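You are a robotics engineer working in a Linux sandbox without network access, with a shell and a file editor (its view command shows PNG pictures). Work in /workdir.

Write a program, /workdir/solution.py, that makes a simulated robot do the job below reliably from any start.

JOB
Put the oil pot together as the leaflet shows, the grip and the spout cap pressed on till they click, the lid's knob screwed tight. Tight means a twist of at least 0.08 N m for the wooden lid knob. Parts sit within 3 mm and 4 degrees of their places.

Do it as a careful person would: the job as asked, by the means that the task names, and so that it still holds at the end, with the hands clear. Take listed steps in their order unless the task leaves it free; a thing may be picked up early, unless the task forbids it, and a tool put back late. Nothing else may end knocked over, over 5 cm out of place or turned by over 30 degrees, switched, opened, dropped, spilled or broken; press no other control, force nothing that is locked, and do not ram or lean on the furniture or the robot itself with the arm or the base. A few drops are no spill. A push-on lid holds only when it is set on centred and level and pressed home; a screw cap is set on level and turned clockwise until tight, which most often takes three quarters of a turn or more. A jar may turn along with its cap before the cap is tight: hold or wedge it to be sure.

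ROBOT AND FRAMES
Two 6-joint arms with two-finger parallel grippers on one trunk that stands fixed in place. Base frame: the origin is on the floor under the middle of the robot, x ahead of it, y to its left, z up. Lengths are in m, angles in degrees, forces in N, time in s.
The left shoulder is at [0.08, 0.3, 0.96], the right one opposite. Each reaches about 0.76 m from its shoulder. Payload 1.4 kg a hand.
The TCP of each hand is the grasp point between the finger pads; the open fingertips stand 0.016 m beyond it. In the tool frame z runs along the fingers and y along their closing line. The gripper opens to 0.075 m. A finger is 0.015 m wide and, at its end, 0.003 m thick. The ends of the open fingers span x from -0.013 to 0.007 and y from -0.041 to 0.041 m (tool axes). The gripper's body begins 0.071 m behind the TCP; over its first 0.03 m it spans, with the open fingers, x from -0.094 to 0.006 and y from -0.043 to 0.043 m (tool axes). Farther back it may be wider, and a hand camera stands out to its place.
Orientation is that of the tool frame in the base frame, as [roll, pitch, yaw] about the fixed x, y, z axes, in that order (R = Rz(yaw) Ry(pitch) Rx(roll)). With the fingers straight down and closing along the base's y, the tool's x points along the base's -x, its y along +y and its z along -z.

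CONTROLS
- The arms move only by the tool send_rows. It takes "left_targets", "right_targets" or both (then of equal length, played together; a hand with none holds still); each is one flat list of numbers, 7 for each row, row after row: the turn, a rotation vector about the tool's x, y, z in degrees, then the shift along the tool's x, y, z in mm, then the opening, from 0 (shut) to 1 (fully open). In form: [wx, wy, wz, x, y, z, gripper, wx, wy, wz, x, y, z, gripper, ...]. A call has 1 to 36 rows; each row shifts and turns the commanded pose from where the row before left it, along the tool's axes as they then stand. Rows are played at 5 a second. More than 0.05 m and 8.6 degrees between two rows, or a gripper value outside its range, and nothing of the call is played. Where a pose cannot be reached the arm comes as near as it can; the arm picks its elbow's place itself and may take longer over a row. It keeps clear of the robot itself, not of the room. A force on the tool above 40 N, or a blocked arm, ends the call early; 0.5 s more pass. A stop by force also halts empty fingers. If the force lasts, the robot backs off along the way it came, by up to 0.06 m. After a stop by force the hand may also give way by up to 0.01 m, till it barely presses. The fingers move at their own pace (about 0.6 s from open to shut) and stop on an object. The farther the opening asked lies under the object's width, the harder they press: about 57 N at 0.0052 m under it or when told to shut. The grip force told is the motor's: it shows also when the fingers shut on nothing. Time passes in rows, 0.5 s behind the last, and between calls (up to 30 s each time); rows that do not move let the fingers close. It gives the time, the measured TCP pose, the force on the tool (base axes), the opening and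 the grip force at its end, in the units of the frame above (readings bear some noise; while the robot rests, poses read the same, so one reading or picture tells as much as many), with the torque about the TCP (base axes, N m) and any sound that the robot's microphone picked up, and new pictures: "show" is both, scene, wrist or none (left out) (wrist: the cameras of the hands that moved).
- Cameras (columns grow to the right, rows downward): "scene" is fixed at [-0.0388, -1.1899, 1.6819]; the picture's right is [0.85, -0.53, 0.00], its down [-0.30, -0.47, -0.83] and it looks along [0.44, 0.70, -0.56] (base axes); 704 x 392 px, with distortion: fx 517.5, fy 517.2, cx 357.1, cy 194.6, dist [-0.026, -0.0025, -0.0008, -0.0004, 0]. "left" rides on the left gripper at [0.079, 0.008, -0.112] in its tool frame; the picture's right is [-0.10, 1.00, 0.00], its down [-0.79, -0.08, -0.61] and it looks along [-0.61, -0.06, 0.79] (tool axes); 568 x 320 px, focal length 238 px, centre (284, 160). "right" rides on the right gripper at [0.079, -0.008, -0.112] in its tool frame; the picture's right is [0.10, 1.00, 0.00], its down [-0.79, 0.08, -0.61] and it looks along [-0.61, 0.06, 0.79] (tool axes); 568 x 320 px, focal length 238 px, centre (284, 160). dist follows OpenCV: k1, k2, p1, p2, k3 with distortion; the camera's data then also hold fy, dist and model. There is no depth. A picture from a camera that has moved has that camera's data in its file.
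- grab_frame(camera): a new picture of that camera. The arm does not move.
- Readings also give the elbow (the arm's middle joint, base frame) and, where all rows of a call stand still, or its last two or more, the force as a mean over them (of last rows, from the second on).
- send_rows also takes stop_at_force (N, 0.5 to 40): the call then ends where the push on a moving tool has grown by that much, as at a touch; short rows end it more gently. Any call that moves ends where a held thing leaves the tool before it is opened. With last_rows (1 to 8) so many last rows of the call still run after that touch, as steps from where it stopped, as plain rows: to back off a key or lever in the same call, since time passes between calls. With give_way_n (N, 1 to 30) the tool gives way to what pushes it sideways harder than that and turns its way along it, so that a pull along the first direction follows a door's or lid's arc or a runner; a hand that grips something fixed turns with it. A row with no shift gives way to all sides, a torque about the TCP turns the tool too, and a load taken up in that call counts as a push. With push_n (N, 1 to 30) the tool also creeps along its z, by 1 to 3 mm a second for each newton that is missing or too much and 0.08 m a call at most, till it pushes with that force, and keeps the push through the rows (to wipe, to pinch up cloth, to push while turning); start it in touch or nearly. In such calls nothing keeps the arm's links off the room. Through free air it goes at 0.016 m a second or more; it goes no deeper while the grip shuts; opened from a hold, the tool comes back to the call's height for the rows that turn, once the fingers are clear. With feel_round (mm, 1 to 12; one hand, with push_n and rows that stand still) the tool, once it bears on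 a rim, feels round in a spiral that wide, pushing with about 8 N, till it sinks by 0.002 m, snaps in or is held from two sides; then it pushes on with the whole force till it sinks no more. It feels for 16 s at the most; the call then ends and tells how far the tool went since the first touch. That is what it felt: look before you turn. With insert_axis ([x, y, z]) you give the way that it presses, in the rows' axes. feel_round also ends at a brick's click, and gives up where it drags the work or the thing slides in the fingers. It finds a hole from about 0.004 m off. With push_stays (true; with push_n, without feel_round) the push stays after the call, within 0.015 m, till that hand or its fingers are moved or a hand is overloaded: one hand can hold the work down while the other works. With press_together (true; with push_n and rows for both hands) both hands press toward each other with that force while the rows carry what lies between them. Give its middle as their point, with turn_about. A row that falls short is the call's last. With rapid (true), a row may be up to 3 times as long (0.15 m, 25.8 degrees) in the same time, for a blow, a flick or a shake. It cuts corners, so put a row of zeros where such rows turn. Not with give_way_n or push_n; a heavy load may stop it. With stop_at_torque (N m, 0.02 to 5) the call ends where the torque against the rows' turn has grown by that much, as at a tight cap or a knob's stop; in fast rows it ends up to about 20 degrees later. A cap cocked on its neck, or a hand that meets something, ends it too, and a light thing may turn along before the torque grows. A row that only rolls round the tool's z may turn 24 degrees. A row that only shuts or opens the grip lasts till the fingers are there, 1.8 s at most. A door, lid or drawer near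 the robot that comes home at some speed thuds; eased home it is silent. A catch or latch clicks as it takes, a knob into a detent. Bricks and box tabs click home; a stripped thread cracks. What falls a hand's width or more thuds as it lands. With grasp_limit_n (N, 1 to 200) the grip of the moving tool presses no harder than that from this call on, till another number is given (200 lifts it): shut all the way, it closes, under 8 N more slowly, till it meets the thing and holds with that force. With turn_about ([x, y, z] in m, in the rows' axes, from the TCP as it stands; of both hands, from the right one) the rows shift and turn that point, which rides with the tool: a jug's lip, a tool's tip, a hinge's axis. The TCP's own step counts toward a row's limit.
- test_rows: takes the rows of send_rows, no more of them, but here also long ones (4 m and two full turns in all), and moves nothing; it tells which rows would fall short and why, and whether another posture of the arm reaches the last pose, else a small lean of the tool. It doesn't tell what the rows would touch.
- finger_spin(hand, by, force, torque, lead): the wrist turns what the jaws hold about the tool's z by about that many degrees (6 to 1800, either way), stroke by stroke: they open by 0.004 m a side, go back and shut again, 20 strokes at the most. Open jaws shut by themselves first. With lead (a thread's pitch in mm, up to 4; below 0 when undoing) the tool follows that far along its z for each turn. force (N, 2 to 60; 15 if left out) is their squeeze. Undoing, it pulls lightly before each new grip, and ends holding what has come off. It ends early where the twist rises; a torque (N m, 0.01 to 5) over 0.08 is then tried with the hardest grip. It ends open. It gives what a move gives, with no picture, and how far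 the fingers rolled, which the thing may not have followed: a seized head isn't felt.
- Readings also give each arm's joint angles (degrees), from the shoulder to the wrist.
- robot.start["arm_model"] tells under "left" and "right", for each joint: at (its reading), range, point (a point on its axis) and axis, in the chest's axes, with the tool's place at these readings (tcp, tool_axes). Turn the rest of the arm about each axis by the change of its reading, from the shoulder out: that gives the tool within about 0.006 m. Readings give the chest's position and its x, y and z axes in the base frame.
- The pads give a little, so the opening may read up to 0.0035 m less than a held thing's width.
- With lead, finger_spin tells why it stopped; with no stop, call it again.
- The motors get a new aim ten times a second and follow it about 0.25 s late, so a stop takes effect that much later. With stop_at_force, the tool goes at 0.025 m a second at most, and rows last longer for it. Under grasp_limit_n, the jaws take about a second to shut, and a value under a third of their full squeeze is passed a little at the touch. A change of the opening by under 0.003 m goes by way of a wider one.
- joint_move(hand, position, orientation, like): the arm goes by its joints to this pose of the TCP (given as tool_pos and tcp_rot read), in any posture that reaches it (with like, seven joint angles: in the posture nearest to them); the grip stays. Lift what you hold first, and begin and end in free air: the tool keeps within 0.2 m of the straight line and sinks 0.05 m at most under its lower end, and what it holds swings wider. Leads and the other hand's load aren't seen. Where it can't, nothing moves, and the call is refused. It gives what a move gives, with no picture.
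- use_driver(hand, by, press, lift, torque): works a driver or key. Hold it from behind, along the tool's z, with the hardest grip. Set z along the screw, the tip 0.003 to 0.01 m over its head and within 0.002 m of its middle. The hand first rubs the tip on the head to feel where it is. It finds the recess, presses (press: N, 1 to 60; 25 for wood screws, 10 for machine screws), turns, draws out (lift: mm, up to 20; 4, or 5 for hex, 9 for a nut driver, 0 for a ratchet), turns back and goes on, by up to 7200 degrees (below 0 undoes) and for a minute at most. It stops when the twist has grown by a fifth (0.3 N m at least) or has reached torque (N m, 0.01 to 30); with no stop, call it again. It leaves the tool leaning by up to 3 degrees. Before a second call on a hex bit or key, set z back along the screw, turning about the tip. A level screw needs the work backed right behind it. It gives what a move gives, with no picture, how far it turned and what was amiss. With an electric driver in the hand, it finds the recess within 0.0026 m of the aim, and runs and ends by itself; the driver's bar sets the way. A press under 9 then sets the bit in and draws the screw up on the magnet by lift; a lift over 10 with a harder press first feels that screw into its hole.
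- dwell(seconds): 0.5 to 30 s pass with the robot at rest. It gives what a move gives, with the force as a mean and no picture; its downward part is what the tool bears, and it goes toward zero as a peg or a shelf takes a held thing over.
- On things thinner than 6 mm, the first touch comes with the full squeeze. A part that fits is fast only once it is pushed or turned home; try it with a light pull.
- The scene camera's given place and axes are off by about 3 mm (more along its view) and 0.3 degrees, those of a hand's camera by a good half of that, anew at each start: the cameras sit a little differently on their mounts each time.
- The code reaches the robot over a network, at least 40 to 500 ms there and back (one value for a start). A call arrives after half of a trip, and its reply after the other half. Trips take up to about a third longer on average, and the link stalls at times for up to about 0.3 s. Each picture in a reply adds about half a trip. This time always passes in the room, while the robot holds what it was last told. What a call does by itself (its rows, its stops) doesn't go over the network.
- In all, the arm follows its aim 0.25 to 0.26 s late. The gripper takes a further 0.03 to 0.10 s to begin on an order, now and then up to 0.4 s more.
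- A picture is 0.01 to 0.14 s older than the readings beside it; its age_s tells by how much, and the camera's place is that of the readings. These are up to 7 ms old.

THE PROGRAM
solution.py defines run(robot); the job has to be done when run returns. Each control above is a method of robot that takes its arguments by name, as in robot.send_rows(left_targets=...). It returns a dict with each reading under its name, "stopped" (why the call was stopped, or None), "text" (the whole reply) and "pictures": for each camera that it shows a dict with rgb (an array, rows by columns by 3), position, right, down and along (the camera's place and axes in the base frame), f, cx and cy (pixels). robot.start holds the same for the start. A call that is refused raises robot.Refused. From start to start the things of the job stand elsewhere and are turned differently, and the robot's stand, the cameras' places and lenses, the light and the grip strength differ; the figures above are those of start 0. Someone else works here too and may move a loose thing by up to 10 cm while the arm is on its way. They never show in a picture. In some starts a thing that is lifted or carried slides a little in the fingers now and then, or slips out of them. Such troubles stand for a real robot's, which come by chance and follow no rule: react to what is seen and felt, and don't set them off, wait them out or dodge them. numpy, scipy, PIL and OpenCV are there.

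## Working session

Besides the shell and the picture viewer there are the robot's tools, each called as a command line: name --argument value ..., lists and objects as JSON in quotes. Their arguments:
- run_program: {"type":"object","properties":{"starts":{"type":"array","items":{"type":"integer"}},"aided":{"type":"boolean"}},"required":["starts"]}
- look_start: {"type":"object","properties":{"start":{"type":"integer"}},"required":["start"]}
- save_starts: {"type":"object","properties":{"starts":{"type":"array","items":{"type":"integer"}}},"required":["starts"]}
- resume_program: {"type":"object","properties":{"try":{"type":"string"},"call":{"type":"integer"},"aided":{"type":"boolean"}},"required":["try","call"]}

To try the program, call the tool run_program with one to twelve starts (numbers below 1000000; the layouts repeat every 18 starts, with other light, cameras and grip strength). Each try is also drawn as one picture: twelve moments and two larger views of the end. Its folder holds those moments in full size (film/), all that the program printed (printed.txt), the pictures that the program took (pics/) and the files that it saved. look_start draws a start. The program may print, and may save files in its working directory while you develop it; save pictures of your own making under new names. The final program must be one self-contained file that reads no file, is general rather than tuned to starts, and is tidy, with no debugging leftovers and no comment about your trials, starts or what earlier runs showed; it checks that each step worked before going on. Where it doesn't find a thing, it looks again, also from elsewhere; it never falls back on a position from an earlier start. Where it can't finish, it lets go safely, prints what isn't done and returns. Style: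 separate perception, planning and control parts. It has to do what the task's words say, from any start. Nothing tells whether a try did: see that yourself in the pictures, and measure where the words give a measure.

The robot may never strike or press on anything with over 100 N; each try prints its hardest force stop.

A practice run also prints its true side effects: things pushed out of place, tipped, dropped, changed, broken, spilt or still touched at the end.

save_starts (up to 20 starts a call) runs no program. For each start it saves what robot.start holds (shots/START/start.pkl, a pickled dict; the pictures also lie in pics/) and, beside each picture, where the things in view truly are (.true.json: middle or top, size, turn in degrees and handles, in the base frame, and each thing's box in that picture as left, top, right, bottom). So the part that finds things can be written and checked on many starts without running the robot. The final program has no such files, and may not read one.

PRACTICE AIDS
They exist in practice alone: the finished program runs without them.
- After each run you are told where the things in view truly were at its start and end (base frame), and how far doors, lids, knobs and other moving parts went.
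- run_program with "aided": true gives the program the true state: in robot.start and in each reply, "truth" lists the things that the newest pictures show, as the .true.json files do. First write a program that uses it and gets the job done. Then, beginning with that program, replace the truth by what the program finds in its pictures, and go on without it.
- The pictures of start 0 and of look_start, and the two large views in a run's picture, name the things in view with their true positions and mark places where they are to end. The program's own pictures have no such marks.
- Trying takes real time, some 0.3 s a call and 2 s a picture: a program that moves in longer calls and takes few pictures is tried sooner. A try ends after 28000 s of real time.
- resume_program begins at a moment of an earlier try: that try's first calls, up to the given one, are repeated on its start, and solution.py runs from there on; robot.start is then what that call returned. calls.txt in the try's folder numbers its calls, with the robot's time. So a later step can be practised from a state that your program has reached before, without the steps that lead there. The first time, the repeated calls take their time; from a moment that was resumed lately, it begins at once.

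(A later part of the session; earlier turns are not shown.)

```bash
cd /workdir && cat src/h_lookout.py
```

```text
# ======================================================================================
# Control: looking
# ======================================================================================

class Lookout:
    """Moves the cameras about till the scene knows where a part is."""

    def __init__(self, robot, scene, arms):
        self.robot, self.scene, self.arms = robot, scene, arms

    def picture(self, camera):
        if camera in HANDS:
            picture = self.arms[camera].picture()
        else:
            picture = self.robot.grab_frame(camera=camera)["pictures"][camera]
        for arm in self.arms.values():
            name = self.scene.held_by(arm.hand)
            if name and not arm.holds(name):
                raise Setback(f"the {name} has slipped out of the fingers")
        return self.scene.add_view(camera, picture)

    def look(self, camera):
        return self.scene.study(self.picture(camera))

    def park(self, hand):
        """Takes an empty hand out of the way."""
        arm, pose = self.arms[hand], rest_pose(self.scene.chains[hand])
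        if length(arm.error(pose)[:3]) > 0.03 and not self.scene.held_by(hand):
            arm.travel(pose)

    def view_from(self, hand, target, distance, preference):
        """Brings the hand's camera to a view of the target. Tells whether there was one."""
        arm, space = self.arms[hand], Space(self.scene, hand)
        opening = arm.reading.opening if self.scene.held_by(hand) else FULL_OPENING
        for tool in itertools.islice(space.viewpoints(target, distance, opening, preference), 3):
            if space.route(tool, opening) is not None:
                arm.travel(tool, None if self.scene.held_by(hand) else opening)
                return True
        return False

    def watch(self, hand, target):
        """Sets the other hand's camera to see the target past this hand's fingers. Gives the cameras that watch it."""
        own = np.arctan2(*self.scene.pose(hand)[1::-1, 0])

        def preference(heading, lean):
            return 6 * (abs(np.cos(heading - own)) - 0.55) ** 2 + 2 * abs(lean - 35 * DEG)

        return [hand, other_hand(hand)][:1 + self.view_from(other_hand(hand), target, 0.24, preference)]

    def close_views(self, target):
        """Takes pictures of the target from one side after another."""
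        scene = self.scene
        for hand in sorted(HANDS, key=lambda hand: bool(scene.held_by(hand)) + length(scene.chains[hand].base - target)):
            bearing = scene.chains[hand].bearing(target)
            for turn, slant, distance in ((0, 15, 0.18), (55, 25, 0.17), (-55, 25, 0.17)):
                def preference(heading, lean):
                    return 2 * abs(heading - bearing - turn * DEG) + 2 * abs(lean - slant * DEG)

                self.park(other_hand(hand))
                if self.view_from(hand, target, distance, preference):
                    yield self.picture(hand)

    def wide_views(self):
        """Takes pictures of the whole worktop, one after another."""
        for hand in HANDS:
            self.park(hand)
        yield self.picture("scene")
        for hand, arm in self.arms.items():
            if not self.scene.held_by(hand):
                for pose in survey_poses(self.scene, hand):
                    if Space(self.scene, hand).route(pose, FULL_OPENING) is not None:
                        arm.travel(pose, FULL_OPENING)
                        yield self.picture(hand)
                self.park(hand)

    def survey(self):
        """Raises the hands, and finds the board and as many of the parts as show."""
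        scene, views = self.scene, []
        for arm in self.arms.values():
            if arm.pose[2, 3] < 0.95:
                arm.follow([shifted(arm.pose, [-0.02, 0, 0.96 - arm.pose[2, 3]])], rest=0)
        for view in self.wide_views():
            views.append(view)
            scene.find_board()
        if scene.board is None:
            raise Setback("the board is not in sight")
        for view in views:
            scene.study(view)
            scene.search_missing(view, 15, 0.7)
        scene.study(views[0])
        scene.find_board()
        for steepest, view in itertools.product((15, 180), views[1:]):
            scene.search_missing(view, steepest, 0.55)
        for name in list(scene.unsure):
            scene.unsure[name] = scene.views.index(views[0])
            scene.make_sure(name)
        return True

    def seek(self, name):
        """Looks for a missing part: first where it last was, then all over the worktop."""
        scene = self.scene
        last = scene.pose(name) if name in scene.local else scene.dropped.get(name)
        spots = [] if last is None else [scene.floor(last[:3, 3])]
        if spots and name == "pot":
            spots = [apply(last, UP * SHAPES[name].height)]
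        elif spots and scene.is_over_seat(name, last):
            spots.insert(0, self.top_of(name))
        close = [itertools.islice(self.close_views(spot), 3) for spot in spots]
        first = len(scene.views)
        for view in itertools.chain(*close, self.wide_views()):
            scene.study(view)
            if (not scene.is_missing(name) or scene.search_seat(view, name)
                    or scene.search(view, name, scene.worktop(name), 180)):
                return
        if not any(scene.search(view, name, scene.worktop(name), 180, 0.4) for view in scene.views[first:]):
            scene.decoys.clear()
            raise Setback(f"the {name} is not in sight")

    def locate(self, name):
        """Makes sure where the part is, and how it stands or lies."""
        scene = self.scene
        if scene.is_missing(name):
            self.seek(name)
        views = self.close_views(scene.middle(name))
        while not scene.make_sure(name):
            view = next(views, None)
            if view is not None:
                scene.study(view)
            if view is None or scene.is_missing(name):
                scene.disbelieve(name)
                raise Setback(f"the {name} cannot be made out")

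    def locate_around(self, name):
        """Makes sure of the part and of what stands near it."""
        self.locate(name)
        for part in self.scene.neighbours(name):
            if part in self.scene.unsure:
                with contextlib.suppress(Setback):
                    self.locate(part)

    def top_of(self, name):
        """Where to look to see the part on the pot, and the strainer's tab with it."""
        aside = 0.035 if name in ("strainer", "lid") else 0.0
        height = SHAPES[name].height * (0.3 if name == "lid" else 1)
        return apply(self.scene.pose("pot"), foot_on_pot(name) + [0, -aside, height])

    def inspect(self, name, count=2):
        """Measures anew how the part sits on the pot. Gives the verdicts of up to so many pictures that showed it."""
        studies = map(self.scene.study, itertools.islice(self.close_views(self.top_of(name)), count + 2))
        return list(itertools.islice((verdicts for verdicts in studies if verdicts.get(name)), count))

    def inspect_top(self):
        """Measures anew which way the strainer's tab points and, once the lid is on, how that sits."""
        scene, first = self.scene, len(self.scene.views)
        if scene.root("lid") == "pot":
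            pot_seen = any(verdicts.get(name) for verdicts in self.inspect("lid", 4) for name in CLICKING)
            seen = pot_seen and scene.find_tab(scene.views[first:])
        else:
            seen = self.inspect("strainer")
        if not seen:
            scene.doubt("pot")
            raise Setback("the top of the pot cannot be made out")
```

```bash
cd /workdir && cat src/i_job.py
```

```text
# ======================================================================================
# Control: the job
# ======================================================================================

class Job:
    """The steps of the leaflet. Each step's method does one move and tells whether the step is then done."""

    ATTEMPTS = 16

    def __init__(self, robot):
        self.troubles = (Setback, robot.Refused)
        self.scene = Scene({hand: Chain(robot.start, hand) for hand in HANDS})
        self.scene.note(robot.start)
        self.arms = {hand: Arm(robot, self.scene, hand) for hand in HANDS}
        self.lookout = Lookout(robot, self.scene, self.arms)
        self.slides = []  # the parts that have been shifted where they sit
        self.screwed = 0.0  # how far the knob has turned freely
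        self.chances = 0  # how often the held part may yet fail to go on before it is gripped anew

    # Taking

    def check_unmoved(self, name, before, verdicts):
        """Gives up the move unless the part is still about where it was."""
        scene = self.scene
        step = pose_to_step(inverse(before) @ scene.pose(name)) * [1, 1, 1, 0.05, 0.05, 0.05]
        gone = scene.stack_verdict(name, verdicts) is False or scene.is_missing(name)
        if gone or length(step) > 0.012 or scene.root(name) in scene.unsure:
            scene.doubt(name)
            raise Setback(f"the {name} is not where it was")

    def reach_round(self, name, stop, carry):
        """Brings the open fingers round the part, looking at it on the way. Gives the arm."""
        if carry.hand is None:
            for part in self.scene.neighbours(name):
                self.scene.doubt(part)
            raise Setback(f"neither hand can get at the {name}")
        scene, arm = self.scene, self.arms[carry.hand]
        self.lookout.park(other_hand(arm.hand))
        arm.travel(raised(stop.pose @ carry.pick, stop.rise), stop.opening)
        overlap = apply(stop.pose, SHAPES[name].skin())[:, 2].max() - apply(stop.pose @ carry.pick, TIP_CORNERS)[:, 2].min()
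        clear = min(overlap + 0.012, stop.rise)
        for heights in ([clear], [clear, 0.012]):
            self.check_unmoved(name, stop.pose, self.lookout.look(arm.hand))
            tool = scene.pose(name) @ carry.pick
            arm.follow([raised(tool, height) for height in heights], stride=0.012)
        if arm.sink(tool) > 2 * MM:  # a finger has met something beside the part
            arm.ease()
            arm.settle(raised(tool, 0.009), attempts=4)
            arm.set_fingers(PINCHES[name].width + 2 * TIGHT_PLAY)
            arm.sink(tool)
        arm.ease()
        arm.settle(tool, 1.2 * MM, 2 * MM, 4)
        if length(arm.error(tool)[:3]) > 5 * MM:
            scene.doubt(name)
            raise Setback(f"the fingers do not get round the {name}")
        return arm

    def grasp(self, name, stop, carry):
        """Shuts the fingers on the part. Gives the arm, and the part's pose in the hand as the pads square it."""
        arm = self.reach_round(name, stop, carry)
        if self.scene.is_upturned(name):  # its tab is caught only by fingertips that touch the board
            arm.sink(raised(arm.pose, -0.01))
            arm.ease()
        arm.pinch(name)
        error = pose_to_step(inverse(arm.pose) @ self.scene.pose(name) @ carry.pick)
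        return arm, step_to_pose(error * [1, 0, 1, 0, 1, 0]) @ inverse(carry.pick)

    def take(self, name):
        stop, carry = plan_taking(self.scene, name)
        arm, hold = self.grasp(name, stop, carry)
        self.scene.pick_up(name, arm.hand, hold)
        self.chances = 3
        arm.rise(stop.rise)
        self.lookout.look(arm.hand)

    # Putting

    def approach(self, name, stop):
        """Carries the held part to over the stop. Gives the turn that it has there about its own axis."""
        arm = self.arms[self.scene.carrier[name]]
        tool = stop.best((arm.hand, 0))[1]
        self.lookout.park(other_hand(arm.hand))
        arm.travel(raised(stop.pose @ tool, stop.rise))
        self.scene.slacken(name)
        return upright((0, 0, 0), yaw_of(tool @ self.scene.local[name]))

    def put_down(self, name, pose):
        """Sets the held part on the board."""
        scene, arm = self.scene, self.arms[self.scene.carrier[name]]
        if pose is None:
            raise Setback(f"the {name} cannot be put down as it is held")
        spin = self.approach(name, Stop(scene, name, pose, LIFT, RELEASE, holding(scene, name)))
        self.lookout.look(arm.hand)
        tool = pose @ spin @ inverse(scene.local[name])
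        arm.follow([raised(tool, 0.012)], stride=0.012)
        if arm.sink(raised(tool, -MM)) > 7 * MM:
            raise Setback(f"something is under the {name}")
        scene.leave_on_board(name)
        arm.release(name, LIFT)
        self.lookout.look(arm.hand)

    def line_up(self, name, stop):
        """Holds the part just over its seat. Gives the tool's pose with the part home, and the cameras that watch."""
        scene, arm, seat = self.scene, self.arms[self.scene.carrier[name]], SEATS[name]
        pot = scene.pose("pot")
        spin = self.approach(name, stop)
        scene.loosen("pot", spread(1, 0, 0, 0.5))
        self.check_unmoved("pot", pot, self.lookout.look(arm.hand))
        cameras = self.lookout.watch(arm.hand, raised(seat_pose(scene, name), seat.depth)[:3, 3])
        for watching in (cameras[1:], cameras):
            for camera in watching:
                self.lookout.look(camera)
            self.check_unmoved("pot", pot, {})
            tool = seat_pose(scene, name) @ spin @ inverse(scene.local[name])
            if length(arm.error(raised(tool, seat.depth + 0.008))[:3]) > 0.012:
                arm.follow([raised(tool, seat.depth + 0.010)], stride=0.012)
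            arm.settle(raised(tool, seat.depth + 0.006), 0.8 * MM, 2.5 * MM)
            scene.slacken(name, 0.3)
        return tool, cameras

    def press_on(self, arm, name, tool):
        """Slides the part onto its post, and presses harder and harder till it clicks.

        The push slants toward the pot's foot and against any drift, so that the pot neither tips nor swivels.
        """
        if arm.sink(raised(tool, -4 * MM)) > 0.012 and not arm.clicked:
            raise Setback(f"the {name} does not go on")
        touching, point = arm.reading.pose, self.scene.pose(name)[:3, 3]
        slant = -UP - 0.3 * np.sign(SEATS[name].foot[0]) * self.scene.pose("pot")[:3, 0]
        self.chances = 0  # if it does not click, the push may have cocked it between the pads
        for force in (3, 4.5, 6, 7.5, 9, 10.5, 12, 13.5, 15):
            back = arm.error(tool)[:3]
            if arm.clicked or back[2] > 7 * MM or length(back[:2]) > 0.011:  # any farther, the pot is giving way
                break
            arm.move([arm.pressing(touching, point, slant * force + back * [400, 400, 0])], stride=0.01)
        if not arm.clicked:
            raise Setback(f"the {name} did not click")

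    def lower_in(self, arm, name, tool):
        """Lowers the part into its seat, or as far as there is room to open the fingers."""
        space, opening = Space(self.scene, arm.hand, [name]), PINCHES[name].width + 2 * RELEASE
        heights = np.arange(22 if name == "cartridge" else 0) * MM
        short = max((height for height in heights if space.gap(raised(tool, height), opening) < 2 * MM), default=0)
        tool = raised(tool, 0.8 * MM if name in LOOSE else short)  # pressing would push what has play aside
        if arm.sink(tool) > SEATS[name].proud:
            raise Setback(f"the {name} does not go in")
        if name in LOOSE:
            arm.settle(tool, attempts=4)

    def put_on(self, name, stop):
        scene, arm = self.scene, self.arms[self.scene.carrier[name]]
        tool, cameras = self.line_up(name, stop)
        self.chances -= 1
        try:
            (self.press_on if name in CLICKING else self.lower_in)(arm, name, tool)
        except Setback:
            if not arm.clicked:
                scene.loosen("pot", spread(3, 0, 0, 4))
                arm.ease()
                arm.rise(max(arm.error(tool)[2] + SEATS[name].depth, 0) + 0.018)
                raise
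        scene.leave_on_pot(name)
        arm.release(name, max(SEATS[name].depth + arm.error(tool)[2], 0.03))
        if not any([self.lookout.look(camera).get(name) for camera in cameras] + [arm.clicked]):
            if not self.lookout.inspect(name):
                scene.lose(name)

    def is_seated(self, name):
        scene = self.scene
        if scene.root(name) != "pot":
            return False
        if name in CLICKING:
            return any(arm.clicked for arm in self.arms.values())
        return (scene.local[name][2, 3] - SEATS[name].foot[2] < SEATS[name].proud
                and tilt_of(scene.local[name]) < (3.5 if name in LOOSE else 8) * DEG)

    # Shifting

    def slide(self, name):
        """Sets a part straight where it sits, pinching its handle. Tells whether a hand could get at that."""
        scene, handle = self.scene, HANDLES[name]
        stop = Stop(scene, handle, scene.pose(handle), 0.03, PINCHES[handle].play)
        carry = plan_carry(handle, stop, stop)
        if carry.hand is None:
            return False
        arm, hold = self.grasp(handle, stop, carry)
        try:
            tool = scene.pose("pot") @ plan_straightening(scene, name) @ inverse(hold)
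            way = (arm.error(tool)[:3] / 2 + (scene.pose("pot") - scene.pose("strainer"))[:3, 3]) * [1, 1, 0]
            beyond = shifted(tool, way / length(way) * 1.5 * MM * (name == "lid"))  # takes the strainer along
            arm.nudge(0.9 * arm.error(beyond), stride=0.004)
            for goal in (beyond, tool):
                arm.settle(goal, 0.6 * MM)
        finally:
            scene.leave_shifted(name, arm.pose @ hold)
            arm.release(handle, stop.rise)
        return True

    def push_tab(self):
        """Turns the strainer straight by pushing its tab with one fingertip. Tells whether a hand could get at it."""
        scene = self.scene
        way = -np.sign(scene.misfit("strainer")[5])
        hand, touch = plan_push(scene, way)
        if hand is None:
            return False
        arm, start = self.arms[hand], shifted(touch, [-way * RUN_UP, 0, 0])
        self.lookout.park(other_hand(hand))
        arm.travel(raised(scene.pose("strainer") @ start, 0.025), FULL_OPENING)
        self.lookout.look(hand)
        arm.settle(raised(scene.pose("strainer") @ start, 0.016), 1.5 * MM, 3 * MM)
        if arm.sink(scene.pose("strainer") @ start) > 3 * MM:
            raise Setback("the finger does not get beside the strainer's tab")
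        straight = scene.pose("pot") @ frame(foot_on_pot("strainer") + [way * 1.5 * MM, 0, 0])  # it shifts by its play
        arm.nudge(0.8 * arm.error(straight @ touch), stride=0.003)
        arm.settle(straight @ touch, MM, 2.5 * MM, 4)
        scene.leave_shifted("strainer", straight)
        arm.nudge(arm.error(straight @ start))
        arm.rise(0.025)
        return True

    # Screwing

    def stroke(self, arm, middle, angle, force, pace, **options):
        """Grips the knob anew and turns it, pressing the lid down so that it holds still. Tells whether it stopped."""
        scene = self.scene
        axis = seat_pose(scene, "knob")[:3, 3]
        start = turned(shifted(middle, axis + UP * 2 * MM), axis, angle / 2)
        back = wrapped(yaw_of(arm.pose @ inverse(start)))
        arm.set_fingers(PINCHES["knob"].width + 2 * PINCHES["knob"].play)
        turns = np.linspace(back, 0, int(abs(back) / (7.5 * DEG)) + 2)[1:]
        arm.follow([turned(start, axis, turn) for turn in turns], rest=1)
        arm.settle(start, 1.2 * MM, 2 * MM, 3)
        arm.pinch("knob")
        scene.stir()
        scene.loosen("pot", spread(0.4, 0, 0, 0.4))
        self.lookout.look(arm.hand)
        axis = scene.pose("knob")[:3, 3]
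        inward = np.clip(2 * (scene.pose("pot")[:3, 3] - axis), -5 * MM, 5 * MM) * [1, 1, 0]
        return arm.twist(axis, angle, inward, force, pace, **options)

    def screw(self):
        """Turns the knob till it is snug, and gives it the last twist. Tells whether it is tight."""
        scene = self.scene
        hand, middle, sweep = plan_strokes(scene)
        if hand is None:
            raise Setback("neither hand can turn the knob")
        stop = Stop(scene, "knob", scene.pose("knob"), 0.03, PINCHES["knob"].play)
        arm = self.reach_round("knob", stop, Carry(0, hand, inverse(stop.pose) @ shifted(middle, stop.pose[:3, 3])))
        try:
            for _ in range(round(1440 * DEG / sweep)):
                if not self.stroke(arm, middle, sweep, 7, 5 * DEG, stop_at_torque=SNUG_TWIST):
                    self.screwed += sweep
                elif (self.screwed > 180 * DEG  # a knob that stops sooner is cocked rather than snug
                      and self.stroke(arm, middle, 40 * DEG, 7, 2.5 * DEG, stop_at_torque=SNUG_TWIST)):
                    self.stroke(arm, middle, 26 * DEG, 11, 2 * DEG)
                    if self.stroke(arm, middle, 20 * DEG, 11, 1.5 * DEG, stop_at_torque=TIGHT_TWIST):
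                        return True
            return False
        finally:
            scene.stir()
            scene.loosen("pot", spread(1.5, 0, 0, 1.5))
            arm.release("knob", stop.rise)

    # The steps

    def mount(self, name):
        scene = self.scene
        self.lookout.locate_around("pot")
        self.lookout.locate_around(name)
        if scene.root(name) == "pot" and not self.is_seated(name):
            scene.loosen(name, spread(2, 2, 2, 0))
            self.lookout.inspect(name, 3)
        if self.is_seated(name):
            return name != "strainer" or self.square_up(0.7, "strainer")
        if scene.carrier[name] not in HANDS:
            self.take(name)
            self.lookout.locate("pot")
        holds = holding(scene, name)
        stop = next_stop(scene, name, holds)
        if not (self.chances and plan_carry(name, stop, stop).hand):
            self.chances = 1
            self.put_down(name, plan_relay(scene, name, None, holds)[1])
            scene.unsure.setdefault(name, len(scene.views) - 1)
        elif scene.is_upturned(name):
            self.put_down(name, stop.pose)
            scene.lose(name)
        else:
            self.put_on(name, stop)
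        return False

    def tighten(self):
        return self.mount("knob") and self.screw()

    def square_up(self, share, *names):
        """Straightens a part that is off by over this share of what the job allows; each time the share grows."""
        scene = self.scene
        self.lookout.locate("pot")
        self.lookout.inspect_top()
        for name in names:
            off = scene.offset(name) > min(share + 0.1 * self.slides.count(name), 1)
            if off and (self.slide(name) or name == "strainer" and self.push_tab()):
                self.slides.append(name)
                return False
        return all(scene.offset(name) < 1 for name in names)

    def withdraw(self):
        """Sets down what is still held, and takes the hands clear."""
        for hand in HANDS:
            name = self.scene.held_by(hand)
            if name:
                self.put_down(name, plan_aside(self.scene, name))
        for hand in HANDS:
            self.lookout.park(hand)
        return True

    def recover(self):
        """After a setback: notes what has slipped out of the fingers, and backs the hands off."""
        for arm in self.arms.values():
            name = self.scene.held_by(arm.hand)
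            self.scene.mishaps[arm.hand].append(arm.reading.joints)
            with contextlib.suppress(*self.troubles):
                if name in CLICKING and arm.clicked:
                    self.scene.leave_on_pot(name)
                    arm.release(name, SEATS[name].depth)
                elif name and not arm.holds(name):
                    self.scene.lose(name)
                arm.back_off()

    def attempt(self, step):
        """Repeats the step, recovering from setbacks, till it is done. Tells whether it is."""
        for arm in self.arms.values():
            arm.clicked = False
            self.scene.mishaps[arm.hand].clear()
        for _ in range(self.ATTEMPTS):
            try:
                if step():
                    return True
            except self.troubles as trouble:
                print(f"Setback: {trouble}.")
                self.recover()
        return False

    def run(self):
        steps = [("find the parts", self.lookout.survey)]
        steps += [(f"put the {name} on", functools.partial(self.mount, name)) for name in SEATS]
        steps += [("screw the knob tight", self.tighten),
                  ("set the strainer and the lid straight", functools.partial(self.square_up, 0.55, "strainer", "lid"))]
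        while steps and self.attempt(steps[0][1]):
            print(f"Done: {steps.pop(0)[0]}.")
        if not self.attempt(self.withdraw):
            steps.append(("take the hands clear", None))
        print("Not done: " + "; ".join(text for text, _ in steps) + "." if steps else "The oil pot is put together.")


def run(robot):
    Job(robot).run()
```

```bash
cd /workdir && cp solution.py solution_039.py && grep -n "pickle\|spy\|open(" solution.py; head -40 solution.py
```

```text
"""Assemble the strainer oil pot in the leaflet's order.

Geometry:   rigid transforms, the arms' kinematics and the shapes of the parts.
Perception: fits the shapes to picture edges; one filter holds the parts' poses and the arms' errors.
Planning:   chooses hands, grasps and paths that are in reach and clear of things.
Control:    moves the hands, and carries out and checks the steps of the job.
"""
import contextlib
import copy
import functools
import itertools
import re
from collections import namedtuple

import cv2
import numpy as np
from scipy.ndimage import gaussian_filter1d, maximum_filter1d
from scipy.spatial import ConvexHull, cKDTree
from scipy.spatial.transform import Rotation

# ======================================================================================
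# Geometry
# ======================================================================================

MM = 0.001
DEG = np.pi / 180
UP = np.array([0.0, 0.0, 1.0])
HANDS = ("left", "right")
FULL_OPENING = 0.075
BOARD_TOP = 0.788
COUNTER_TOP = 0.780

# What the job allows and asks.
ALLOWED_SHIFT = 3 * MM
ALLOWED_TURN = 4 * DEG
TIGHT_TWIST = 0.08
SNUG_TWIST = 0.05


def skew(v):
```

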